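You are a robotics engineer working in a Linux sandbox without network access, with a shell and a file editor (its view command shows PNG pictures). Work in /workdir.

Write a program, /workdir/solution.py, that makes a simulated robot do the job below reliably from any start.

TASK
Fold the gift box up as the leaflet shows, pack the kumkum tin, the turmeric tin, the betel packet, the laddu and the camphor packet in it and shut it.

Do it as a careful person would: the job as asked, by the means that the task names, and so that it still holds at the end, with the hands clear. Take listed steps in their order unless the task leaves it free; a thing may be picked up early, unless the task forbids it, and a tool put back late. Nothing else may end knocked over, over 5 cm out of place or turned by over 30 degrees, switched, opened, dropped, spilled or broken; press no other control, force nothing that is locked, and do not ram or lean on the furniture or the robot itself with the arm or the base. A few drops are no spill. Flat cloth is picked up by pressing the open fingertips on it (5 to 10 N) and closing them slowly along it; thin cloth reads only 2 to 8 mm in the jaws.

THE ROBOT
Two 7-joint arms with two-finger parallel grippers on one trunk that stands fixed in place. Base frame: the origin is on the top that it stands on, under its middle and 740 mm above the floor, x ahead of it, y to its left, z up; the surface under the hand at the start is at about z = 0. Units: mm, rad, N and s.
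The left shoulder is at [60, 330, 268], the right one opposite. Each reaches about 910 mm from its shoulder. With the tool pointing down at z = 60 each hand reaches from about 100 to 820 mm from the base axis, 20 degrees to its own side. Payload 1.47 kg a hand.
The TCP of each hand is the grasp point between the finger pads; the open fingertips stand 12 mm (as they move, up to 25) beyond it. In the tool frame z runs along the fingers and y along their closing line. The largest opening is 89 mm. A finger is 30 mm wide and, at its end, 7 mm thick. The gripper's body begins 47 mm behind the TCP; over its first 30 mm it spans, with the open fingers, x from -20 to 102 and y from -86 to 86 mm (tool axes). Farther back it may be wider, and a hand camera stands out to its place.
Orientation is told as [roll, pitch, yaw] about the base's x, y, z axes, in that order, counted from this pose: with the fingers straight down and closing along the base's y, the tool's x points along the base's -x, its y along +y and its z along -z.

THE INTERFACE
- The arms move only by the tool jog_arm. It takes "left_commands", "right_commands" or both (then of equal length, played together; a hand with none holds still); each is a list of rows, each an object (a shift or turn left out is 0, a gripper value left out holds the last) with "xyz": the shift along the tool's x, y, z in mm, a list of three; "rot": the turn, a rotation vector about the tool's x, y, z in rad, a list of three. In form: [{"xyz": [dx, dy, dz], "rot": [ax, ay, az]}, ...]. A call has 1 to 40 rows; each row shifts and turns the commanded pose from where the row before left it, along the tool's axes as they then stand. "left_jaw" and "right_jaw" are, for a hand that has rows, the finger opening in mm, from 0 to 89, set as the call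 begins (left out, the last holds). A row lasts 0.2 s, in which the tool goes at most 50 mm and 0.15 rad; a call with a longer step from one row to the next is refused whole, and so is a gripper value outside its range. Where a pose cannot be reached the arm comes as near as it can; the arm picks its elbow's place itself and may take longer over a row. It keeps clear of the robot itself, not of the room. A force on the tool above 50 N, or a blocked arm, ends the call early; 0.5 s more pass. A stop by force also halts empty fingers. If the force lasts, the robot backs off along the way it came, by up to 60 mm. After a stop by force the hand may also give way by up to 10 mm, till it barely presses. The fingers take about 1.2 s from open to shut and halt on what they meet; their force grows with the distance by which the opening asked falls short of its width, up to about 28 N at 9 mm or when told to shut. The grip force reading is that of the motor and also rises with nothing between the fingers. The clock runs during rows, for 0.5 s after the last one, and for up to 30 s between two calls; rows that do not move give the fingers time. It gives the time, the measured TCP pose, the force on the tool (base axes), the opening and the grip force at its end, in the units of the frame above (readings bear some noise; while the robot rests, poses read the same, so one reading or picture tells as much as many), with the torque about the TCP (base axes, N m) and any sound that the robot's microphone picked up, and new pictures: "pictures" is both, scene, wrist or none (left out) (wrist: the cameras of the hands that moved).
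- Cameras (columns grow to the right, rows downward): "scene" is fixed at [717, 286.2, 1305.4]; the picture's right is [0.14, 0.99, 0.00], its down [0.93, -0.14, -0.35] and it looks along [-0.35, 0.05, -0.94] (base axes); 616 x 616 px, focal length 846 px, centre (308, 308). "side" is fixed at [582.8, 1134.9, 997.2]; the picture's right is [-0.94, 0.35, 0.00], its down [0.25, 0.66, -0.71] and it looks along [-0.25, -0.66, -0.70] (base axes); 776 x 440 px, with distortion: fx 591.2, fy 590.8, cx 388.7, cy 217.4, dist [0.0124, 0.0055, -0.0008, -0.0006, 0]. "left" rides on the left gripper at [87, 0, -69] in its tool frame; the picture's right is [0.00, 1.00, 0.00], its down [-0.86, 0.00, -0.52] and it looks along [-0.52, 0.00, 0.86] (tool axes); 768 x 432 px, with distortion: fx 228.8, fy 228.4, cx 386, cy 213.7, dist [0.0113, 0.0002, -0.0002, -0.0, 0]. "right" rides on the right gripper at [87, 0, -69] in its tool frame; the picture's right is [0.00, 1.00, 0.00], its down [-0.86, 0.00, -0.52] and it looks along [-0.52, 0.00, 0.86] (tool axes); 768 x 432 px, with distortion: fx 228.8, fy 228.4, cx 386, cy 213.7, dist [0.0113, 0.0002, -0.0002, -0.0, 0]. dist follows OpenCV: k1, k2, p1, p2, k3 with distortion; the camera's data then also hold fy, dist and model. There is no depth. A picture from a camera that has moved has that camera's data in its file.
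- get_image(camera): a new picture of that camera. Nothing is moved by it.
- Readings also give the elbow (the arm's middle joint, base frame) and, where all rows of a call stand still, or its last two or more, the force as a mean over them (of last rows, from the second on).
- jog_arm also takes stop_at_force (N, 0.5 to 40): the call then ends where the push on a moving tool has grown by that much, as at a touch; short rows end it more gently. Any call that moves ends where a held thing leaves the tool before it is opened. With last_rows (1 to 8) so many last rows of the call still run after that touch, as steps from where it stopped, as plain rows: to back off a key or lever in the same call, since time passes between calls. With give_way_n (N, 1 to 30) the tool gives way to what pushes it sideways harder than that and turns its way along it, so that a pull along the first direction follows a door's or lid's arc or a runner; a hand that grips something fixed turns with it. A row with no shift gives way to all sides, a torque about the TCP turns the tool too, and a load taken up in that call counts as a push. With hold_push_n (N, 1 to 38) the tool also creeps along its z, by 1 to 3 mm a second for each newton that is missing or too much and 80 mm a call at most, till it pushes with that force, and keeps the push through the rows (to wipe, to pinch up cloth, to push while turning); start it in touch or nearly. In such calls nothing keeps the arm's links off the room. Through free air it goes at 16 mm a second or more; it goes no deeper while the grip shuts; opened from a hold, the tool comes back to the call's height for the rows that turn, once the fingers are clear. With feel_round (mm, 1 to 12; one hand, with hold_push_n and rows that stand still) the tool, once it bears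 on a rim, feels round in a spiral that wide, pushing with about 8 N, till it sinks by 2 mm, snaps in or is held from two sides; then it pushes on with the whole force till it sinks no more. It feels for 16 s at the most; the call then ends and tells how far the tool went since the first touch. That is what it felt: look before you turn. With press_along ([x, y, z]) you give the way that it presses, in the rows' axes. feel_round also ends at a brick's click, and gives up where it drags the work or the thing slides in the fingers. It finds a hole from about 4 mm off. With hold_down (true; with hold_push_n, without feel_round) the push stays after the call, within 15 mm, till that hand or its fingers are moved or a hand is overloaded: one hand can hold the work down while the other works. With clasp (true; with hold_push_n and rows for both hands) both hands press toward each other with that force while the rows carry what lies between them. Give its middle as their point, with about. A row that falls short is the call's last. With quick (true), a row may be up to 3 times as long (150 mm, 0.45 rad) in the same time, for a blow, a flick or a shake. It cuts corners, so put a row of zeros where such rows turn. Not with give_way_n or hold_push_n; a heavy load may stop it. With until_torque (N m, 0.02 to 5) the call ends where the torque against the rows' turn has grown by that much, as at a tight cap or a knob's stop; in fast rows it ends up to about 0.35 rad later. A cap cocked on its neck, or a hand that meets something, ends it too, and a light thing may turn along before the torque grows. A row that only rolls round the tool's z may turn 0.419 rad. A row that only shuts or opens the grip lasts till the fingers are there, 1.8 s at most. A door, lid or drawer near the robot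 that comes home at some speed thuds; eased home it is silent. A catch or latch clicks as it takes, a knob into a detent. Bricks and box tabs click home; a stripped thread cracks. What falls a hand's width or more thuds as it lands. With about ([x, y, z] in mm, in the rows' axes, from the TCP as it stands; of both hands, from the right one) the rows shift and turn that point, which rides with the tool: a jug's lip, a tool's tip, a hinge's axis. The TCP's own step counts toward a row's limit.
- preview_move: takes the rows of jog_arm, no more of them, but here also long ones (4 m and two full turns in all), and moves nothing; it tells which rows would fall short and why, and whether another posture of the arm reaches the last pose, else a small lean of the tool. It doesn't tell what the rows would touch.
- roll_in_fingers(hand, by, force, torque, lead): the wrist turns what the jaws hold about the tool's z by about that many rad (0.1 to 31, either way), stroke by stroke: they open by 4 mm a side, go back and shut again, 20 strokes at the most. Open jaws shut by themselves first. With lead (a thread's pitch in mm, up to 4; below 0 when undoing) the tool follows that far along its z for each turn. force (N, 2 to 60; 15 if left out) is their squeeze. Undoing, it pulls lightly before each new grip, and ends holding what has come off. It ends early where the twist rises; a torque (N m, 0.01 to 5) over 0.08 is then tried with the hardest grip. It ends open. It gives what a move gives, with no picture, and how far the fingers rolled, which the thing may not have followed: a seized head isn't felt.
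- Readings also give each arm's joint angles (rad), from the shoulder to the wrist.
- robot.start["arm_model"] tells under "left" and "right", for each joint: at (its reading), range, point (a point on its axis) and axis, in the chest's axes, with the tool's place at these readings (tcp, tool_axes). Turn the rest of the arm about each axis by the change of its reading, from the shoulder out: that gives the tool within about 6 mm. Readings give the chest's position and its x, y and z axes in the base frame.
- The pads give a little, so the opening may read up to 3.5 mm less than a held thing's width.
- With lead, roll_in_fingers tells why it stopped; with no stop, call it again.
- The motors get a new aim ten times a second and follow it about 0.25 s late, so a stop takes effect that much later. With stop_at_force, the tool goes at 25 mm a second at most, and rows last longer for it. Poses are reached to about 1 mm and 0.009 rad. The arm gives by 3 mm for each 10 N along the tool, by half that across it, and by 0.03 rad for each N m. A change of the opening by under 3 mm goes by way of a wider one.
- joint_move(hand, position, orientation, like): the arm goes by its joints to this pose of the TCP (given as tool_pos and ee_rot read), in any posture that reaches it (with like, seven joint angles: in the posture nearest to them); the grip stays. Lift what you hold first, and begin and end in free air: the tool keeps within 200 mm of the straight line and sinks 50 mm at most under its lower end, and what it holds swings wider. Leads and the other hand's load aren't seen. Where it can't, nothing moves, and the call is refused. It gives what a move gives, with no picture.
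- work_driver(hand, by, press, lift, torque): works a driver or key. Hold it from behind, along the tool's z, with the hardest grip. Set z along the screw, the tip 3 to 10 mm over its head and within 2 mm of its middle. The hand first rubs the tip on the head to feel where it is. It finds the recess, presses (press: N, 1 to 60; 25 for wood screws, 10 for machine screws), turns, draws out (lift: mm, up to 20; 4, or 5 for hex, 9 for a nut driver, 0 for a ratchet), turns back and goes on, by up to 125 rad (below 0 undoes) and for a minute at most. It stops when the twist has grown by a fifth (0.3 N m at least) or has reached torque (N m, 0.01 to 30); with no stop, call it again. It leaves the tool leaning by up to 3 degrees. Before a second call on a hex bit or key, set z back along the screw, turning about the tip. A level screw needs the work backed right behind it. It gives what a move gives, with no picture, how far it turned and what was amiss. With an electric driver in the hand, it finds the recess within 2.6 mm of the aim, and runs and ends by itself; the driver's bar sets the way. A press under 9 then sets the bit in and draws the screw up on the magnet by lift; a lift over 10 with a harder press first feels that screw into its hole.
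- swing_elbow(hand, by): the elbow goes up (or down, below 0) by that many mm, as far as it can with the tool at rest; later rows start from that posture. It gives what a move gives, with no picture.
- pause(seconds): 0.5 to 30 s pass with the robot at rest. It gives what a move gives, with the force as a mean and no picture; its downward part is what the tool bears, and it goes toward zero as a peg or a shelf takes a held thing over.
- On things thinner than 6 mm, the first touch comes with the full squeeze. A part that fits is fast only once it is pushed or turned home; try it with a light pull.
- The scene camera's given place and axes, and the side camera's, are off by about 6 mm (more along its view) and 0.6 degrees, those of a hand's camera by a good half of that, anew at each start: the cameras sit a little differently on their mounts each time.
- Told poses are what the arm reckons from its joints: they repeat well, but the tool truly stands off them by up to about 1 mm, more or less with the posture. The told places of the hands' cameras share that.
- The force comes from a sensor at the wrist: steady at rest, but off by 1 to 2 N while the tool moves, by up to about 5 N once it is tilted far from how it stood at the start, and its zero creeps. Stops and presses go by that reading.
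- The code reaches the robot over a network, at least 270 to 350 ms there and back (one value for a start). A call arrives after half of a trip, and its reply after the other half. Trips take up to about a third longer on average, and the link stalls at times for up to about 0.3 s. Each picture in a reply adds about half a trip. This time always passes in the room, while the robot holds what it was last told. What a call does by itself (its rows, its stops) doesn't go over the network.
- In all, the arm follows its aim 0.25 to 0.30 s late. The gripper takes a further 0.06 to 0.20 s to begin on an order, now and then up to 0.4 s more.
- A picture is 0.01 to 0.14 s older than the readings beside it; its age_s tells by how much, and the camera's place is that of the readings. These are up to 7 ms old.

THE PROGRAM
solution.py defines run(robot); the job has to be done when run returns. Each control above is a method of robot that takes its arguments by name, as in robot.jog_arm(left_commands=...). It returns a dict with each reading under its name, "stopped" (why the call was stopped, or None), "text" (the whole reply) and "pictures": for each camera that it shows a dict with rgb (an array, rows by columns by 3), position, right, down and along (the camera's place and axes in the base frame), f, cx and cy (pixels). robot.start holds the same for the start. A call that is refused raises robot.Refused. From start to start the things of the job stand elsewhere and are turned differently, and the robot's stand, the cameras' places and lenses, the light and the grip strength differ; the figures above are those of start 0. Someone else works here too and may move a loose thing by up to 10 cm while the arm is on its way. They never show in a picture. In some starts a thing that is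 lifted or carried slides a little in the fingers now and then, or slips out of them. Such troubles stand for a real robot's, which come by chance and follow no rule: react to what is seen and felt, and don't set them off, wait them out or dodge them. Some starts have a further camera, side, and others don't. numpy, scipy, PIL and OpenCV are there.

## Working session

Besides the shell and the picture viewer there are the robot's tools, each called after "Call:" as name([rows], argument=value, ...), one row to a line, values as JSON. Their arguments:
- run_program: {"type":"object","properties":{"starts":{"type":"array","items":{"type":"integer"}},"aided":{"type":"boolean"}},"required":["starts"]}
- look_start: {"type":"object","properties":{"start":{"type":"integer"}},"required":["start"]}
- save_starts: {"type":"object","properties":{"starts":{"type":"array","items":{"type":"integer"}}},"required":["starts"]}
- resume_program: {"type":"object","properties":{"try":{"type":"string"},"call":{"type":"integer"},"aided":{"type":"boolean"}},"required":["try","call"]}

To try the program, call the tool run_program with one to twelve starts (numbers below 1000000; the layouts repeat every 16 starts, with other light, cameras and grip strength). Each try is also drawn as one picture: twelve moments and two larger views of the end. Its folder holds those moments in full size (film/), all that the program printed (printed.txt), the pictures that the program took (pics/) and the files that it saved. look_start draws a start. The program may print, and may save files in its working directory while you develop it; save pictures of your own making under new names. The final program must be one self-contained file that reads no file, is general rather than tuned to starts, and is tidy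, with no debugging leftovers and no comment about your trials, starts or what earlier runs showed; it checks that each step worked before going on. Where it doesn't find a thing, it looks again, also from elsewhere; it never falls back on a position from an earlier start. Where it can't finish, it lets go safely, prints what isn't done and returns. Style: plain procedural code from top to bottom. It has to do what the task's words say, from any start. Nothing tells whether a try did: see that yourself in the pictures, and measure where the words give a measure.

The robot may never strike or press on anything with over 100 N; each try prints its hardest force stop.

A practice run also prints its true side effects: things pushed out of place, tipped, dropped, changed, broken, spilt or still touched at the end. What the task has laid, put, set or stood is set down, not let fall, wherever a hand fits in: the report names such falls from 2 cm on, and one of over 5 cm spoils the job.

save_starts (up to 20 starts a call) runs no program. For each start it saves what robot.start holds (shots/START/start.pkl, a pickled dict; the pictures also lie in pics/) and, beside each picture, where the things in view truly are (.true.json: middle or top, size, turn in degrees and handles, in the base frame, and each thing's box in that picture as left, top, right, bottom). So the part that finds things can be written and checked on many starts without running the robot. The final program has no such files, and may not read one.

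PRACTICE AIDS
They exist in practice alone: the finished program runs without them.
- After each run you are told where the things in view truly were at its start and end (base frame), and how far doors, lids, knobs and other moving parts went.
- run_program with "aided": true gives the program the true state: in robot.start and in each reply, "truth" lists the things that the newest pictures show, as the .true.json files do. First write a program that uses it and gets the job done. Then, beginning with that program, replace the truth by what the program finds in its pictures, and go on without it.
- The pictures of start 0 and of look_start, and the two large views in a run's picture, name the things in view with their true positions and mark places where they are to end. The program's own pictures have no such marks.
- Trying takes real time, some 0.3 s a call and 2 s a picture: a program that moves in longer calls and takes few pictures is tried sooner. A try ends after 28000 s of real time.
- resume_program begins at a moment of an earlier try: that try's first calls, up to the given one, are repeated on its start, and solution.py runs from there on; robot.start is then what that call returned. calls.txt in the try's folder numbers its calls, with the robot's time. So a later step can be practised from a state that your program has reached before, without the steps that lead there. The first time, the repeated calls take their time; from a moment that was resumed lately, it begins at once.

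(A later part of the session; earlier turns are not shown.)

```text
truly, at the start (base frame, mm): gift box middle [503.0, -683.0, 2.0], turned -18.0 degrees; kumkum tin middle [337.0, -252.0, 19.0], turned -122.0 degrees; gift box inside top [503.0, -681.0, 3.0], turned -18.0 degrees; turmeric tin middle [314.0, -331.0, 19.0], turned -118.0 degrees; betel packet middle [483.0, -306.0, 19.0], turned -110.0 degrees; laddu middle [397.0, -318.0, 24.0], turned -114.0 degrees; camphor packet middle [455.0, -389.0, 19.0], turned -106.0 degrees; gift box left back ear middle [410.0, -559.0, 2.0], turned to 0.0 degrees (shut 90.0, open 0.0); gift box left lid wing middle [448.0, -478.0, 2.0], turned to 0.0 degrees (shut 90.0, open 0.0); gift box left side middle [382.0, -643.0, 2.0], turned to 0.0 degrees (shut 90.0, open 0.0); purple felt board middle [397.0, -318.0, 5.0], turned -112.0 degrees; gift box back wall middle [530.0, -598.0, 2.0], turned to -0.0 degrees (shut 90.0, open 0.0); gift box lid middle [557.0, -517.0, 2.0], turned to -0.0 degrees (shut 90.0, open 0.0); gift box lid flap middle [582.0, -441.0, 2.0], turned to -0.0 degrees (shut 90.0, open 0.0); gift box left front ear middle [354.0, -729.0, 2.0], turned to -0.0 degrees (shut 90.0, open 0.0); gift box front wall middle [475.0, -768.0, 2.0], turned to -0.0 degrees (shut 90.0, open 0.0)
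truly, at the end (base frame, mm): gift box middle [506.0, -684.0, 2.0], turned -18.0 degrees; kumkum tin middle [337.0, -252.0, 19.0], turned -122.0 degrees; gift box inside top [507.0, -683.0, 3.0], turned -18.0 degrees; turmeric tin middle [314.0, -331.0, 19.0], turned -118.0 degrees; betel packet middle [483.0, -306.0, 19.0], turned -110.0 degrees; laddu middle [397.0, -318.0, 24.0], turned -114.0 degrees; camphor packet middle [455.0, -389.0, 19.0], turned -106.0 degrees; gift box left side middle [385.0, -645.0, 2.0], turned to 0.0 degrees (shut 90.0, open 0.0); gift box left front ear middle [357.0, -731.0, 2.0], turned to 0.0 degrees (shut 90.0, open 0.0); gift box left back ear middle [413.0, -560.0, 2.0], turned to 0.1 degrees (shut 90.0, open 0.0); gift box front wall middle [478.0, -770.0, 2.0], turned to 0.0 degrees (shut 90.0, open 0.0); gift box back wall middle [534.0, -599.0, 2.0], turned to 0.0 degrees (shut 90.0, open 0.0); gift box wall top middle [469.0, -797.0, 2.0], turned to -0.0 degrees (shut 90.0, open 0.0); gift box left lid wing middle [451.0, -480.0, 2.0], turned to 0.0 degrees (shut 90.0, open 0.0); gift box inner wall middle [461.0, -824.0, 2.0], turned to -0.0 degrees (shut 90.0, open 0.0); gift box lid middle [560.0, -519.0, 2.0], turned to 0.0 degrees (shut 90.0, open 0.0)
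truly, parts that move: gift box left back ear turns from 90 (shut) to 0 (open) degrees: 0 at the start, 0 to 0.1 on the way, 0.1 at the end; gift box left lid wing turns from 90 (shut) to 0 (open) degrees: 0 at the start, 0 to 0 on the way, 0 at the end; gift box left side turns from 90 (shut) to 0 (open) degrees: 0 at the start, 0 to 0.2 on the way, 0 at the end; gift box back wall turns from 90 (shut) to 0 (open) degrees: -0 at the start, -0 to -0 on the way, 0 at the end; gift box lid turns from 90 (shut) to 0 (open) degrees: -0 at the start, -0 to -0 on the way, 0 at the end; gift box lid flap turns from 90 (shut) to 0 (open) degrees: -0 at the start, -0 to -0 on the way, -0 at the end; gift box left front ear turns from 90 (shut) to 0 (open) degrees: -0 at the start, -0 to -0 on the way, 0 at the end; gift box front wall turns from 90 (shut) to 0 (open) degrees: -0 at the start, -0 to 0.1 on the way, 0 at the end
RESULT 15 3.0 18 0.08 12 | z0 3.7 F 3 6 2 gf 4 0 w 11.0 12.2 | peak 1.3 rest 1.3  4 (right hand): the held thing left
RESULT 28 4.5 24 0.08 12 | z0 3.7 F 4 10 1 gf 6 0 w 9.6 12.4 | peak 0.0 rest 0.0  4 (right hand): the held thing left

start 19: the program ran to its end; ended at 32 s after 18 calls; force stops 0; side effects: none; picture: runs/071_start19/film.png
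truly, at the start (base frame, mm): gift box middle [503.0, -683.0, 2.0], turned -18.0 degrees; kumkum tin middle [337.0, -252.0, 19.0], turned -122.0 degrees; gift box inside top [503.0, -681.0, 3.0], turned -18.0 degrees; turmeric tin middle [314.0, -331.0, 19.0], turned -118.0 degrees; betel packet middle [483.0, -306.0, 19.0], turned -110.0 degrees; laddu middle [397.0, -318.0, 24.0], turned -114.0 degrees; camphor packet middle [455.0, -389.0, 19.0], turned -106.0 degrees; gift box left lid wing middle [448.0, -478.0, 2.0], turned to 0.0 degrees (shut 90.0, open 0.0); gift box left back ear middle [410.0, -559.0, 2.0], turned to 0.0 degrees (shut 90.0, open 0.0); gift box lid middle [557.0, -517.0, 2.0], turned to -0.0 degrees (shut 90.0, open 0.0); purple felt board middle [397.0, -318.0, 5.0], turned -112.0 degrees; gift box back wall middle [530.0, -598.0, 2.0], turned to -0.0 degrees (shut 90.0, open 0.0); gift box lid flap middle [582.0, -441.0, 2.0], turned to -0.0 degrees (shut 90.0, open 0.0); gift box left side middle [382.0, -643.0, 2.0], turned to 0.0 degrees (shut 90.0, open 0.0); gift box right lid wing middle [668.0, -550.0, 2.0], turned to 0.0 degrees (shut 90.0, open 0.0); gift box left front ear middle [354.0, -729.0, 2.0], turned to -0.0 degrees (shut 90.0, open 0.0)
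truly, at the end (base frame, mm): gift box middle [505.0, -684.0, 2.0], turned -18.0 degrees; kumkum tin middle [337.0, -252.0, 19.0], turned -122.0 degrees; gift box inside top [505.0, -682.0, 3.0], turned -18.0 degrees; turmeric tin middle [314.0, -331.0, 19.0], turned -118.0 degrees; betel packet middle [483.0, -306.0, 19.0], turned -110.0 degrees; laddu middle [397.0, -318.0, 24.0], turned -114.0 degrees; camphor packet middle [455.0, -389.0, 19.0], turned -106.0 degrees; gift box left side middle [384.0, -645.0, 2.0], turned to 0.0 degrees (shut 90.0, open 0.0); gift box left front ear middle [356.0, -730.0, 2.0], turned to 0.0 degrees (shut 90.0, open 0.0); gift box left back ear middle [411.0, -560.0, 2.0], turned to 0.2 degrees (shut 90.0, open 0.0); gift box front wall middle [477.0, -769.0, 2.0], turned to 0.0 degrees (shut 90.0, open 0.0); gift box back wall middle [532.0, -598.0, 2.0], turned to -0.0 degrees (shut 90.0, open 0.0); gift box wall top middle [468.0, -797.0, 2.0], turned to -0.0 degrees (shut 90.0, open 0.0); gift box left lid wing middle [449.0, -479.0, 2.0], turned to 0.0 degrees (shut 90.0, open 0.0); gift box inner wall middle [459.0, -824.0, 2.0], turned to -0.0 degrees (shut 90.0, open 0.0); gift box lid middle [558.0, -518.0, 2.0], turned to 0.0 degrees (shut 90.0, open 0.0)
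truly, parts that move: gift box left lid wing turns from 90 (shut) to 0 (open) degrees: 0 at the start, 0 to 0 on the way, 0 at the end; gift box left back ear turns from 90 (shut) to 0 (open) degrees: 0 at the start, 0 to 0.2 on the way, 0.2 at the end; gift box lid turns from 90 (shut) to 0 (open) degrees: -0 at the start, -0.1 to -0 on the way, 0 at the end; gift box back wall turns from 90 (shut) to 0 (open) degrees: -0 at the start, -0 to 0.1 on the way, -0 at the end; gift box lid flap turns from 90 (shut) to 0 (open) degrees: -0 at the start, -0 to -0 on the way, -0 at the end; gift box left side turns from 90 (shut) to 0 (open) degrees: 0 at the start, 0 to 0 on the way, 0 at the end; gift box right lid wing turns from 90 (shut) to 0 (open) degrees: 0 at the start, 0 to 0 on the way, 0 at the end; gift box left front ear turns from 90 (shut) to 0 (open) degrees: -0 at the start, -0 to -0 on the way, 0 at the end
RESULT 15 3.0 24 0.08 12 | z0 3.3 F 2 5 2 gf 3 1 w 10.6 11.8 | peak 0.1 rest 0.1  3 (right hand): the held thing left
RESULT 15 4.5 18 0.149 12 | z0 3.2 F 4 10 2 gf 8 0 w 8.3 12.2 | peak 0.0 rest 0.0  4 (right hand): the held thing left

start 35: the program ran to its end; ended at 34 s after 18 calls; force stops 0; side effects: none; picture: runs/071_start35/film.png
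truly, at the start (base frame, mm): gift box middle [503.0, -683.0, 2.0], turned -18.0 degrees; kumkum tin middle [337.0, -252.0, 19.0], turned -122.0 degrees; gift box inside top [503.0, -681.0, 3.0], turned -18.0 degrees; turmeric tin middle [314.0, -331.0, 19.0], turned -118.0 degrees; betel packet middle [483.0, -306.0, 19.0], turned -110.0 degrees; laddu middle [397.0, -318.0, 24.0], turned -114.0 degrees; camphor packet middle [455.0, -389.0, 19.0], turned -106.0 degrees; gift box left lid wing middle [448.0, -478.0, 2.0], turned to 0.0 degrees (shut 90.0, open 0.0); gift box left back ear middle [410.0, -559.0, 2.0], turned to 0.0 degrees (shut 90.0, open 0.0); gift box lid middle [557.0, -517.0, 2.0], turned to -0.0 degrees (shut 90.0, open 0.0); gift box back wall middle [530.0, -598.0, 2.0], turned to -0.0 degrees (shut 90.0, open 0.0); gift box left side middle [382.0, -643.0, 2.0], turned to 0.0 degrees (shut 90.0, open 0.0); purple felt board middle [397.0, -318.0, 5.0], turned -112.0 degrees; gift box lid flap middle [582.0, -441.0, 2.0], turned to -0.0 degrees (shut 90.0, open 0.0); gift box left front ear middle [354.0, -729.0, 2.0], turned to -0.0 degrees (shut 90.0, open 0.0); gift box right lid wing middle [668.0, -550.0, 2.0], turned to 0.0 degrees (shut 90.0, open 0.0)
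truly, at the end (base frame, mm): gift box middle [506.0, -684.0, 2.0], turned -18.0 degrees; kumkum tin middle [337.0, -252.0, 19.0], turned -122.0 degrees; gift box inside top [506.0, -682.0, 3.0], turned -18.0 degrees; turmeric tin middle [314.0, -331.0, 19.0], turned -118.0 degrees; betel packet middle [483.0, -306.0, 19.0], turned -110.0 degrees; laddu middle [397.0, -318.0, 24.0], turned -114.0 degrees; camphor packet middle [455.0, -389.0, 19.0], turned -106.0 degrees; gift box left side middle [385.0, -645.0, 2.0], turned to 0.4 degrees (shut 90.0, open 0.0); gift box left back ear middle [412.0, -560.0, 2.0], turned to 0.2 degrees (shut 90.0, open 0.0); gift box left front ear middle [357.0, -731.0, 2.0], turned to 0.0 degrees (shut 90.0, open 0.0); gift box front wall middle [478.0, -769.0, 2.0], turned to 0.1 degrees (shut 90.0, open 0.0); gift box back wall middle [533.0, -599.0, 2.0], turned to 0.0 degrees (shut 90.0, open 0.0); gift box wall top middle [469.0, -797.0, 2.0], turned to -0.0 degrees (shut 90.0, open 0.0); gift box left lid wing middle [450.0, -480.0, 2.0], turned to 0.0 degrees (shut 90.0, open 0.0); gift box inner wall middle [460.0, -824.0, 2.0], turned to -0.0 degrees (shut 90.0, open 0.0); gift box lid middle [559.0, -518.0, 2.0], turned to 0.0 degrees (shut 90.0, open 0.0)
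truly, parts that move: gift box left lid wing turns from 90 (shut) to 0 (open) degrees: 0 at the start, 0 to 0 on the way, 0 at the end; gift box left back ear turns from 90 (shut) to 0 (open) degrees: 0 at the start, 0 to 0.2 on the way, 0.2 at the end; gift box lid turns from 90 (shut) to 0 (open) degrees: -0 at the start, -0 to -0 on the way, 0 at the end; gift box back wall turns from 90 (shut) to 0 (open) degrees: -0 at the start, -0 to -0 on the way, 0 at the end; gift box left side turns from 90 (shut) to 0 (open) degrees: 0 at the start, 0 to 0.4 on the way, 0.4 at the end; gift box lid flap turns from 90 (shut) to 0 (open) degrees: -0 at the start, -0 to -0 on the way, -0 at the end; gift box left front ear turns from 90 (shut) to 0 (open) degrees: -0 at the start, -0 to -0 on the way, 0 at the end; gift box right lid wing turns from 90 (shut) to 0 (open) degrees: 0 at the start, 0 to 0 on the way, 0 at the end
RESULT 15 3.0 24 0.08 12 | z0 3.3 F 2 6 2 gf 1 0 w 11.8 12.2 | peak 0.0 rest 0.0 
RESULT 28 3.0 18 0.149 12 | z0 3.0 F 3 8 2 gf 7 1 w 9.3 11.9 | peak 0.4 rest 0.4  4 (right hand): the held thing left

start 10: the program ran to its end; ended at 36 s after 18 calls; force stops 0; side effects: none; picture: runs/071_start10/film.png
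truly, at the start (base frame, mm): gift box middle [514.0, -618.0, 2.0], turned -37.0 degrees; kumkum tin middle [370.0, -178.0, 19.0], turned -132.0 degrees; gift box inside top [515.0, -616.0, 3.0], turned -37.0 degrees; turmeric tin middle [333.0, -251.0, 19.0], turned -128.0 degrees; betel packet middle [504.0, -258.0, 19.0], turned -120.0 degrees; laddu middle [417.0, -254.0, 24.0], turned -124.0 degrees; camphor packet middle [461.0, -334.0, 19.0], turned -116.0 degrees; gift box left back ear middle [468.0, -469.0, 2.0], turned to 0.0 degrees (shut 90.0, open 0.0); gift box left side middle [413.0, -540.0, 2.0], turned to 0.0 degrees (shut 90.0, open 0.0); gift box left lid wing middle [530.0, -406.0, 2.0], turned to 0.0 degrees (shut 90.0, open 0.0); gift box left front ear middle [359.0, -612.0, 2.0], turned to -0.0 degrees (shut 90.0, open 0.0); gift box back wall middle [569.0, -546.0, 2.0], turned to -0.0 degrees (shut 90.0, open 0.0); gift box lid middle [620.0, -479.0, 2.0], turned to -0.0 degrees (shut 90.0, open 0.0); gift box front wall middle [460.0, -689.0, 2.0], turned to -0.0 degrees (shut 90.0, open 0.0); purple felt board middle [417.0, -254.0, 5.0], turned -122.0 degrees; gift box wall top middle [442.0, -712.0, 2.0], turned to -0.0 degrees (shut 90.0, open 0.0)
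truly, at the end (base frame, mm): gift box middle [518.0, -619.0, 2.0], turned -37.0 degrees; kumkum tin middle [370.0, -178.0, 19.0], turned -132.0 degrees; gift box inside top [519.0, -618.0, 3.0], turned -37.0 degrees; turmeric tin middle [333.0, -251.0, 19.0], turned -128.0 degrees; betel packet middle [504.0, -258.0, 19.0], turned -120.0 degrees; laddu middle [417.0, -254.0, 24.0], turned -124.0 degrees; camphor packet middle [461.0, -334.0, 19.0], turned -116.0 degrees; gift box left side middle [416.0, -543.0, 2.0], turned to 0.0 degrees (shut 90.0, open 0.0); gift box left back ear middle [470.0, -471.0, 2.0], turned to 0.1 degrees (shut 90.0, open 0.0); gift box left front ear middle [362.0, -614.0, 2.0], turned to 0.0 degrees (shut 90.0, open 0.0); gift box front wall middle [464.0, -691.0, 2.0], turned to 0.0 degrees (shut 90.0, open 0.0); gift box back wall middle [572.0, -547.0, 2.0], turned to -0.0 degrees (shut 90.0, open 0.0); gift box wall top middle [446.0, -714.0, 2.0], turned to -0.0 degrees (shut 90.0, open 0.0); gift box left lid wing middle [532.0, -408.0, 2.0], turned to 0.0 degrees (shut 90.0, open 0.0); gift box inner wall middle [429.0, -736.0, 2.0], turned to -0.0 degrees (shut 90.0, open 0.0); gift box lid middle [623.0, -480.0, 2.0], turned to 0.0 degrees (shut 90.0, open 0.0)
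truly, parts that move: gift box left back ear turns from 90 (shut) to 0 (open) degrees: 0 at the start, 0 to 0.1 on the way, 0.1 at the end; gift box left side turns from 90 (shut) to 0 (open) degrees: 0 at the start, 0 to 0 on the way, 0 at the end; gift box left lid wing turns from 90 (shut) to 0 (open) degrees: 0 at the start, 0 to 0 on the way, 0 at the end; gift box left front ear turns from 90 (shut) to 0 (open) degrees: -0 at the start, -0 to -0 on the way, 0 at the end; gift box back wall turns from 90 (shut) to 0 (open) degrees: -0 at the start, -0 to -0 on the way, -0 at the end; gift box lid turns from 90 (shut) to 0 (open) degrees: -0 at the start, -0 to -0 on the way, 0 at the end; gift box front wall turns from 90 (shut) to 0 (open) degrees: -0 at the start, -0 to 0.1 on the way, 0 at the end; gift box wall top turns from 90 (shut) to 0 (open) degrees: -0 at the start, -0 to -0 on the way, -0 at the end
RESULT 28 3.0 24 0.149 12 | z0 2.8 F 3 5 1 gf 5 0 w 11.1 8.8 | peak 0.9 rest 0.9  3 (right hand): the held thing left
RESULT 15 4.5 18 0.08 12 | z0 2.7 F 6 10 1 gf 9 1 w 9.8 12.9 | peak 0.0 rest 0.0  6 (right hand): the held thing left

start 26: the program ran to its end; ended at 36 s after 18 calls; force stops 0; side effects: none; picture: runs/071_start26/film.png
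truly, at the start (base frame, mm): gift box middle [514.0, -618.0, 2.0], turned -37.0 degrees; kumkum tin middle [370.0, -178.0, 19.0], turned -132.0 degrees; gift box inside top [515.0, -616.0, 3.0], turned -37.0 degrees; turmeric tin middle [333.0, -251.0, 19.0], turned -128.0 degrees; betel packet middle [504.0, -258.0, 19.0], turned -120.0 degrees; laddu middle [417.0, -254.0, 24.0], turned -124.0 degrees; camphor packet middle [461.0, -334.0, 19.0], turned -116.0 degrees; gift box left side middle [413.0, -540.0, 2.0], turned to 0.0 degrees (shut 90.0, open 0.0); gift box left front ear middle [359.0, -612.0, 2.0], turned to -0.0 degrees (shut 90.0, open 0.0); gift box left back ear middle [468.0, -469.0, 2.0], turned to 0.0 degrees (shut 90.0, open 0.0); purple felt board middle [417.0, -254.0, 5.0], turned -122.0 degrees; gift box front wall middle [460.0, -689.0, 2.0], turned to -0.0 degrees (shut 90.0, open 0.0); gift box wall top middle [442.0, -712.0, 2.0], turned to -0.0 degrees (shut 90.0, open 0.0); gift box left lid wing middle [530.0, -406.0, 2.0], turned to 0.0 degrees (shut 90.0, open 0.0); gift box back wall middle [569.0, -546.0, 2.0], turned to -0.0 degrees (shut 90.0, open 0.0); gift box inner wall middle [425.0, -734.0, 2.0], turned to -0.0 degrees (shut 90.0, open 0.0)
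truly, at the end (base frame, mm): gift box middle [515.0, -619.0, 2.0], turned -37.0 degrees; kumkum tin middle [370.0, -178.0, 19.0], turned -132.0 degrees; gift box inside top [516.0, -617.0, 3.0], turned -37.0 degrees; turmeric tin middle [333.0, -251.0, 19.0], turned -128.0 degrees; betel packet middle [504.0, -258.0, 19.0], turned -120.0 degrees; laddu middle [417.0, -254.0, 24.0], turned -124.0 degrees; camphor packet middle [461.0, -334.0, 19.0], turned -116.0 degrees; gift box left side middle [414.0, -542.0, 2.0], turned to 0.2 degrees (shut 90.0, open 0.0); gift box left front ear middle [359.0, -613.0, 2.0], turned to 0.0 degrees (shut 90.0, open 0.0); gift box left back ear middle [468.0, -471.0, 2.0], turned to 0.0 degrees (shut 90.0, open 0.0); gift box front wall middle [460.0, -690.0, 2.0], turned to 0.1 degrees (shut 90.0, open 0.0); gift box back wall middle [569.0, -547.0, 2.0], turned to 0.0 degrees (shut 90.0, open 0.0); gift box wall top middle [443.0, -713.0, 2.0], turned to -0.0 degrees (shut 90.0, open 0.0); gift box left lid wing middle [530.0, -407.0, 2.0], turned to 0.0 degrees (shut 90.0, open 0.0); gift box inner wall middle [426.0, -736.0, 2.0], turned to -0.0 degrees (shut 90.0, open 0.0); gift box lid middle [620.0, -480.0, 2.0], turned to -0.0 degrees (shut 90.0, open 0.0)
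truly, parts that move: gift box left side turns from 90 (shut) to 0 (open) degrees: 0 at the start, 0 to 0.4 on the way, 0.2 at the end; gift box left front ear turns from 90 (shut) to 0 (open) degrees: -0 at the start, -0 to -0 on the way, 0 at the end; gift box left back ear turns from 90 (shut) to 0 (open) degrees: 0 at the start, 0 to 0 on the way, 0 at the end; gift box front wall turns from 90 (shut) to 0 (open) degrees: -0 at the start, -0 to 0.1 on the way, 0.1 at the end; gift box wall top turns from 90 (shut) to 0 (open) degrees: -0 at the start, -0 to -0 on the way, -0 at the end; gift box left lid wing turns from 90 (shut) to 0 (open) degrees: 0 at the start, 0 to 0 on the way, 0 at the end; gift box back wall turns from 90 (shut) to 0 (open) degrees: -0 at the start, -0 to -0 on the way, 0 at the end; gift box inner wall turns from 90 (shut) to 0 (open) degrees: -0 at the start, -0 to -0 on the way, -0 at the end
RESULT 28 3.0 24 0.08 12 | z0 4.0 F 3 0 2 gf 0 1 w 8.8 12.4 | peak 1.2 rest 1.2 
RESULT 15 4.5 24 0.08 12 | z0 3.8 F 4 11 1 gf 7 1 w 10.2 -0.6 | peak 0.2 rest 0.2  4 (right hand): the held thing left

start 42: the program ran to its end; ended at 34 s after 18 calls; force stops 0; side effects: none; picture: runs/071_start42/film.png
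truly, at the start (base frame, mm): gift box middle [514.0, -618.0, 2.0], turned -37.0 degrees; kumkum tin middle [370.0, -178.0, 19.0], turned -132.0 degrees; gift box inside top [515.0, -616.0, 3.0], turned -37.0 degrees; turmeric tin middle [333.0, -251.0, 19.0], turned -128.0 degrees; betel packet middle [504.0, -258.0, 19.0], turned -120.0 degrees; laddu middle [417.0, -254.0, 24.0], turned -124.0 degrees; camphor packet middle [461.0, -334.0, 19.0], turned -116.0 degrees; gift box left back ear middle [468.0, -469.0, 2.0], turned to 0.0 degrees (shut 90.0, open 0.0); gift box left side middle [413.0, -540.0, 2.0], turned to 0.0 degrees (shut 90.0, open 0.0); gift box left lid wing middle [530.0, -406.0, 2.0], turned to 0.0 degrees (shut 90.0, open 0.0); gift box left front ear middle [359.0, -612.0, 2.0], turned to -0.0 degrees (shut 90.0, open 0.0); gift box back wall middle [569.0, -546.0, 2.0], turned to -0.0 degrees (shut 90.0, open 0.0); gift box lid middle [620.0, -479.0, 2.0], turned to -0.0 degrees (shut 90.0, open 0.0); gift box front wall middle [460.0, -689.0, 2.0], turned to -0.0 degrees (shut 90.0, open 0.0); purple felt board middle [417.0, -254.0, 5.0], turned -122.0 degrees; gift box wall top middle [442.0, -712.0, 2.0], turned to -0.0 degrees (shut 90.0, open 0.0)
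truly, at the end (base frame, mm): gift box middle [518.0, -621.0, 2.0], turned -37.0 degrees; kumkum tin middle [370.0, -178.0, 19.0], turned -132.0 degrees; gift box inside top [519.0, -620.0, 3.0], turned -37.0 degrees; turmeric tin middle [333.0, -251.0, 19.0], turned -128.0 degrees; betel packet middle [504.0, -258.0, 19.0], turned -120.0 degrees; laddu middle [417.0, -254.0, 24.0], turned -124.0 degrees; camphor packet middle [461.0, -334.0, 19.0], turned -116.0 degrees; gift box left side middle [417.0, -544.0, 2.0], turned to 0.0 degrees (shut 90.0, open 0.0); gift box left front ear middle [363.0, -616.0, 2.0], turned to 0.0 degrees (shut 90.0, open 0.0); gift box left back ear middle [471.0, -473.0, 2.0], turned to 0.1 degrees (shut 90.0, open 0.0); gift box front wall middle [464.0, -693.0, 2.0], turned to 0.1 degrees (shut 90.0, open 0.0); gift box back wall middle [572.0, -549.0, 2.0], turned to -0.0 degrees (shut 90.0, open 0.0); gift box wall top middle [447.0, -716.0, 2.0], turned to 0.0 degrees (shut 90.0, open 0.0); gift box left lid wing middle [533.0, -410.0, 2.0], turned to 0.0 degrees (shut 90.0, open 0.0); gift box inner wall middle [429.0, -738.0, 2.0], turned to 0.0 degrees (shut 90.0, open 0.0); gift box lid middle [623.0, -482.0, 2.0], turned to 0.0 degrees (shut 90.0, open 0.0)
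truly, parts that move: gift box left back ear turns from 90 (shut) to 0 (open) degrees: 0 at the start, 0 to 0.1 on the way, 0.1 at the end; gift box left side turns from 90 (shut) to 0 (open) degrees: 0 at the start, 0 to 0.2 on the way, 0 at the end; gift box left lid wing turns from 90 (shut) to 0 (open) degrees: 0 at the start, 0 to 0 on the way, 0 at the end; gift box left front ear turns from 90 (shut) to 0 (open) degrees: -0 at the start, -0 to -0 on the way, 0 at the end; gift box back wall turns from 90 (shut) to 0 (open) degrees: -0 at the start, -0 to 0.1 on the way, -0 at the end; gift box lid turns from 90 (shut) to 0 (open) degrees: -0 at the start, -0.1 to -0 on the way, 0 at the end; gift box front wall turns from 90 (shut) to 0 (open) degrees: -0 at the start, -0 to 0.1 on the way, 0.1 at the end; gift box wall top turns from 90 (shut) to 0 (open) degrees: -0 at the start, -0 to -0 on the way, 0 at the end
RESULT 28 4.5 18 0.149 12 | z0 2.2 F 4 7 1 gf 6 0 w 12.0 13.1 | peak 0.8 rest 0.8  3 (right hand): the held thing left
RESULT 28 4.5 18 0.149 12 | z0 2.9 F 4 11 0 gf 10 0 w 10.4 11.5 | peak 0.0 rest 0.0  4 (right hand): the held thing left

start 9: the program ran to its end; ended at 44 s after 21 calls; force stops 0; side effects: none; picture: runs/071_start9/film.png
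truly, at the start (base frame, mm): gift box middle [259.0, -12.0, 2.0], turned 70.0 degrees; kumkum tin middle [186.0, -224.0, 19.0], turned -106.0 degrees; gift box inside top [257.0, -11.0, 3.0], turned 70.0 degrees; turmeric tin middle [186.0, -307.0, 19.0], turned -102.0 degrees; betel packet middle [342.0, -236.0, 19.0], turned -94.0 degrees; laddu middle [262.0, -272.0, 24.0], turned -98.0 degrees; camphor packet middle [337.0, -323.0, 19.0], turned -90.0 degrees; gift box inner wall middle [397.0, -62.0, 2.0], turned to -0.0 degrees (shut 90.0, open 0.0); gift box wall top middle [370.0, -52.0, 2.0], turned to -0.0 degrees (shut 90.0, open 0.0); gift box front wall middle [343.0, -43.0, 2.0], turned to -0.0 degrees (shut 90.0, open 0.0); gift box right front ear middle [387.0, 77.0, 2.0], turned to -0.0 degrees (shut 90.0, open 0.0); gift box left front ear middle [300.0, -162.0, 2.0], turned to -0.0 degrees (shut 90.0, open 0.0); gift box right side middle [302.0, 108.0, 2.0], turned to 0.0 degrees (shut 90.0, open 0.0); gift box left side middle [215.0, -131.0, 2.0], turned to 0.0 degrees (shut 90.0, open 0.0); purple felt board middle [262.0, -272.0, 5.0], turned -96.0 degrees; gift box back wall middle [174.0, 19.0, 2.0], turned to -0.0 degrees (shut 90.0, open 0.0)
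truly, at the end (base frame, mm): gift box middle [259.0, -13.0, 2.0], turned 70.0 degrees; kumkum tin middle [186.0, -224.0, 19.0], turned -106.0 degrees; gift box inside top [258.0, -12.0, 3.0], turned 70.0 degrees; turmeric tin middle [186.0, -307.0, 19.0], turned -102.0 degrees; betel packet middle [342.0, -236.0, 19.0], turned -94.0 degrees; laddu middle [262.0, -272.0, 24.0], turned -98.0 degrees; camphor packet middle [337.0, -323.0, 19.0], turned -90.0 degrees; gift box left side middle [215.0, -132.0, 2.0], turned to 0.1 degrees (shut 90.0, open 0.0); gift box left front ear middle [300.0, -163.0, 2.0], turned to 0.0 degrees (shut 90.0, open 0.0); gift box left back ear middle [132.0, -101.0, 2.0], turned to 0.1 degrees (shut 90.0, open 0.0); purple felt board middle [262.0, -272.0, 5.0], turned -96.0 degrees; gift box front wall middle [344.0, -44.0, 2.0], turned to 0.0 degrees (shut 90.0, open 0.0); gift box back wall middle [175.0, 18.0, 2.0], turned to -0.0 degrees (shut 90.0, open 0.0); gift box wall top middle [371.0, -54.0, 2.0], turned to -0.0 degrees (shut 90.0, open 0.0); gift box left lid wing middle [53.0, -60.0, 2.0], turned to 0.1 degrees (shut 90.0, open 0.0); gift box inner wall middle [397.0, -64.0, 2.0], turned to -0.0 degrees (shut 90.0, open 0.0)
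truly, parts that move: gift box inner wall turns from 90 (shut) to 0 (open) degrees: -0 at the start, -0 to -0 on the way, -0 at the end; gift box wall top turns from 90 (shut) to 0 (open) degrees: -0 at the start, -0 to -0 on the way, -0 at the end; gift box front wall turns from 90 (shut) to 0 (open) degrees: -0 at the start, -0 to -0 on the way, 0 at the end; gift box right front ear turns from 90 (shut) to 0 (open) degrees: -0 at the start, -0 to -0 on the way, 0 at the end; gift box left front ear turns from 90 (shut) to 0 (open) degrees: -0 at the start, -0 to -0 on the way, 0 at the end; gift box right side turns from 90 (shut) to 0 (open) degrees: 0 at the start, 0 to 0.1 on the way, 0.1 at the end; gift box left side turns from 90 (shut) to 0 (open) degrees: 0 at the start, 0 to 0.1 on the way, 0.1 at the end; gift box back wall turns from 90 (shut) to 0 (open) degrees: -0 at the start, -0 to -0 on the way, -0 at the end
RESULT 28 3.0 18 0.149 12 | z0 3.1 F 3 8 1 gf 8 0 w 9.9 12.8 | peak 0.1 rest 0.1  4 (left hand): the held thing left 
RESULT 15 3.0 24 0.149 12 | z0 3.2 F 2 10 1 gf 8 0 w 10.2 13.1 | peak 0.1 rest 0.1  4 (right hand): the held thing left

start 25: the program ran to its end; ended at 41 s after 21 calls; force stops 0; side effects: none; picture: runs/071_start25/film.png
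truly, at the start (base frame, mm): gift box middle [259.0, -12.0, 2.0], turned 70.0 degrees; kumkum tin middle [186.0, -224.0, 19.0], turned -106.0 degrees; gift box inside top [257.0, -11.0, 3.0], turned 70.0 degrees; turmeric tin middle [186.0, -307.0, 19.0], turned -102.0 degrees; betel packet middle [341.0, -236.0, 19.0], turned -94.0 degrees; laddu middle [262.0, -272.0, 24.0], turned -98.0 degrees; camphor packet middle [337.0, -323.0, 19.0], turned -90.0 degrees; gift box inner wall middle [397.0, -62.0, 2.0], turned to -0.0 degrees (shut 90.0, open 0.0); gift box wall top middle [370.0, -52.0, 2.0], turned to -0.0 degrees (shut 90.0, open 0.0); gift box right front ear middle [387.0, 77.0, 2.0], turned to -0.0 degrees (shut 90.0, open 0.0); gift box front wall middle [343.0, -43.0, 2.0], turned to -0.0 degrees (shut 90.0, open 0.0); gift box right side middle [302.0, 108.0, 2.0], turned to 0.0 degrees (shut 90.0, open 0.0); purple felt board middle [262.0, -272.0, 5.0], turned -96.0 degrees; gift box left front ear middle [300.0, -162.0, 2.0], turned to -0.0 degrees (shut 90.0, open 0.0); gift box left side middle [215.0, -132.0, 2.0], turned to 0.0 degrees (shut 90.0, open 0.0); gift box right back ear middle [218.0, 138.0, 2.0], turned to 0.0 degrees (shut 90.0, open 0.0)
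truly, at the end (base frame, mm): gift box middle [260.0, -11.0, 2.0], turned 70.0 degrees; kumkum tin middle [186.0, -224.0, 19.0], turned -106.0 degrees; gift box inside top [258.0, -11.0, 3.0], turned 70.0 degrees; turmeric tin middle [186.0, -307.0, 19.0], turned -102.0 degrees; betel packet middle [341.0, -236.0, 19.0], turned -94.0 degrees; laddu middle [262.0, -272.0, 24.0], turned -98.0 degrees; camphor packet middle [337.0, -323.0, 19.0], turned -90.0 degrees; gift box left side middle [216.0, -131.0, 2.0], turned to 0.0 degrees (shut 90.0, open 0.0); gift box left back ear middle [132.0, -100.0, 2.0], turned to 0.1 degrees (shut 90.0, open 0.0); gift box left front ear middle [301.0, -162.0, 2.0], turned to 0.0 degrees (shut 90.0, open 0.0); purple felt board middle [262.0, -272.0, 5.0], turned -96.0 degrees; gift box back wall middle [175.0, 19.0, 2.0], turned to 0.0 degrees (shut 90.0, open 0.0); gift box front wall middle [344.0, -42.0, 2.0], turned to 0.1 degrees (shut 90.0, open 0.0); gift box wall top middle [371.0, -52.0, 2.0], turned to -0.0 degrees (shut 90.0, open 0.0); gift box left lid wing middle [53.0, -60.0, 2.0], turned to 0.0 degrees (shut 90.0, open 0.0); gift box inner wall middle [398.0, -62.0, 2.0], turned to -0.0 degrees (shut 90.0, open 0.0)
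truly, parts that move: gift box inner wall turns from 90 (shut) to 0 (open) degrees: -0 at the start, -0 to -0 on the way, -0 at the end; gift box wall top turns from 90 (shut) to 0 (open) degrees: -0 at the start, -0 to -0 on the way, -0 at the end; gift box right front ear turns from 90 (shut) to 0 (open) degrees: -0 at the start, -0 to -0 on the way, 0 at the end; gift box front wall turns from 90 (shut) to 0 (open) degrees: -0 at the start, -0 to 0.1 on the way, 0.1 at the end; gift box right side turns from 90 (shut) to 0 (open) degrees: 0 at the start, 0 to 0 on the way, 0 at the end; gift box left front ear turns from 90 (shut) to 0 (open) degrees: -0 at the start, -0 to -0 on the way, 0 at the end; gift box left side turns from 90 (shut) to 0 (open) degrees: 0 at the start, 0 to 0 on the way, 0 at the end; gift box right back ear turns from 90 (shut) to 0 (open) degrees: 0 at the start, 0 to 0 on the way, 0 at the end
RESULT 28 3.0 18 0.08 12 | z0 3.5 F 4 8 2 gf 9 0 w 8.1 11.9 | peak 0.0 rest 0.0  5 (left hand): the held thing left 
RESULT 15 4.5 18 0.149 12 | z0 3.3 F 6 11 2 gf 9 0 w 8.3 12.6 | peak 0.0 rest 0.0  5 (right hand): the held thing left

start 41: the program ran to its end; ended at 43 s after 21 calls; force stops 0; side effects: none; picture: runs/071_start41/film.png
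truly, at the start (base frame, mm): gift box middle [259.0, -12.0, 2.0], turned 70.0 degrees; kumkum tin middle [186.0, -224.0, 19.0], turned -106.0 degrees; gift box inside top [257.0, -11.0, 3.0], turned 70.0 degrees; turmeric tin middle [186.0, -307.0, 19.0], turned -102.0 degrees; betel packet middle [341.0, -236.0, 19.0], turned -94.0 degrees; laddu middle [262.0, -272.0, 24.0], turned -98.0 degrees; camphor packet middle [337.0, -323.0, 19.0], turned -90.0 degrees; gift box inner wall middle [397.0, -62.0, 2.0], turned to -0.0 degrees (shut 90.0, open 0.0); gift box wall top middle [370.0, -52.0, 2.0], turned to -0.0 degrees (shut 90.0, open 0.0); gift box front wall middle [343.0, -43.0, 2.0], turned to -0.0 degrees (shut 90.0, open 0.0); gift box right front ear middle [387.0, 77.0, 2.0], turned to -0.0 degrees (shut 90.0, open 0.0); gift box left front ear middle [300.0, -162.0, 2.0], turned to -0.0 degrees (shut 90.0, open 0.0); gift box right side middle [302.0, 108.0, 2.0], turned to 0.0 degrees (shut 90.0, open 0.0); gift box left side middle [215.0, -132.0, 2.0], turned to 0.0 degrees (shut 90.0, open 0.0); purple felt board middle [262.0, -272.0, 5.0], turned -96.0 degrees; gift box back wall middle [174.0, 19.0, 2.0], turned to -0.0 degrees (shut 90.0, open 0.0)
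truly, at the end (base frame, mm): gift box middle [261.0, -9.0, 2.0], turned 70.0 degrees; kumkum tin middle [186.0, -224.0, 19.0], turned -106.0 degrees; gift box inside top [259.0, -9.0, 3.0], turned 70.0 degrees; turmeric tin middle [186.0, -307.0, 19.0], turned -102.0 degrees; betel packet middle [341.0, -236.0, 19.0], turned -94.0 degrees; laddu middle [262.0, -272.0, 24.0], turned -98.0 degrees; camphor packet middle [337.0, -323.0, 19.0], turned -90.0 degrees; gift box left side middle [218.0, -129.0, 2.0], turned to 0.0 degrees (shut 90.0, open 0.0); gift box left back ear middle [134.0, -99.0, 2.0], turned to 0.2 degrees (shut 90.0, open 0.0); gift box left front ear middle [303.0, -159.0, 2.0], turned to 0.3 degrees (shut 90.0, open 0.0); purple felt board middle [262.0, -272.0, 5.0], turned -96.0 degrees; gift box front wall middle [345.0, -39.0, 2.0], turned to 0.2 degrees (shut 90.0, open 0.0); gift box back wall middle [176.0, 21.0, 2.0], turned to -0.0 degrees (shut 90.0, open 0.0); gift box wall top middle [372.0, -49.0, 2.0], turned to -0.0 degrees (shut 90.0, open 0.0); gift box left lid wing middle [55.0, -58.0, 2.0], turned to 0.0 degrees (shut 90.0, open 0.0); gift box inner wall middle [399.0, -59.0, 2.0], turned to -0.0 degrees (shut 90.0, open 0.0)
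truly, parts that move: gift box inner wall turns from 90 (shut) to 0 (open) degrees: -0 at the start, -0 to -0 on the way, -0 at the end; gift box wall top turns from 90 (shut) to 0 (open) degrees: -0 at the start, -0 to -0 on the way, -0 at the end; gift box front wall turns from 90 (shut) to 0 (open) degrees: -0 at the start, -0 to 0.2 on the way, 0.2 at the end; gift box right front ear turns from 90 (shut) to 0 (open) degrees: -0 at the start, -0 to -0 on the way, 0 at the end; gift box left front ear turns from 90 (shut) to 0 (open) degrees: -0 at the start, -0 to 0.3 on the way, 0.3 at the end; gift box right side turns from 90 (shut) to 0 (open) degrees: 0 at the start, 0 to 0 on the way, 0 at the end; gift box left side turns from 90 (shut) to 0 (open) degrees: 0 at the start, 0 to 0.2 on the way, 0 at the end; gift box back wall turns from 90 (shut) to 0 (open) degrees: -0 at the start, -0 to 0.1 on the way, -0 at the end
RESULT 28 3.0 18 0.08 12 | z0 3.3 F 3 8 1 gf 8 0 w 10.8 12.0 | peak 0.0 rest 0.0  5 (left hand): the held thing left 
RESULT 15 4.5 18 0.08 12 | z0 2.9 F 7 11 3 gf 10 0 w 9.8 12.2 | peak 0.0 rest 0.0  6 (right hand): the held thing left
```

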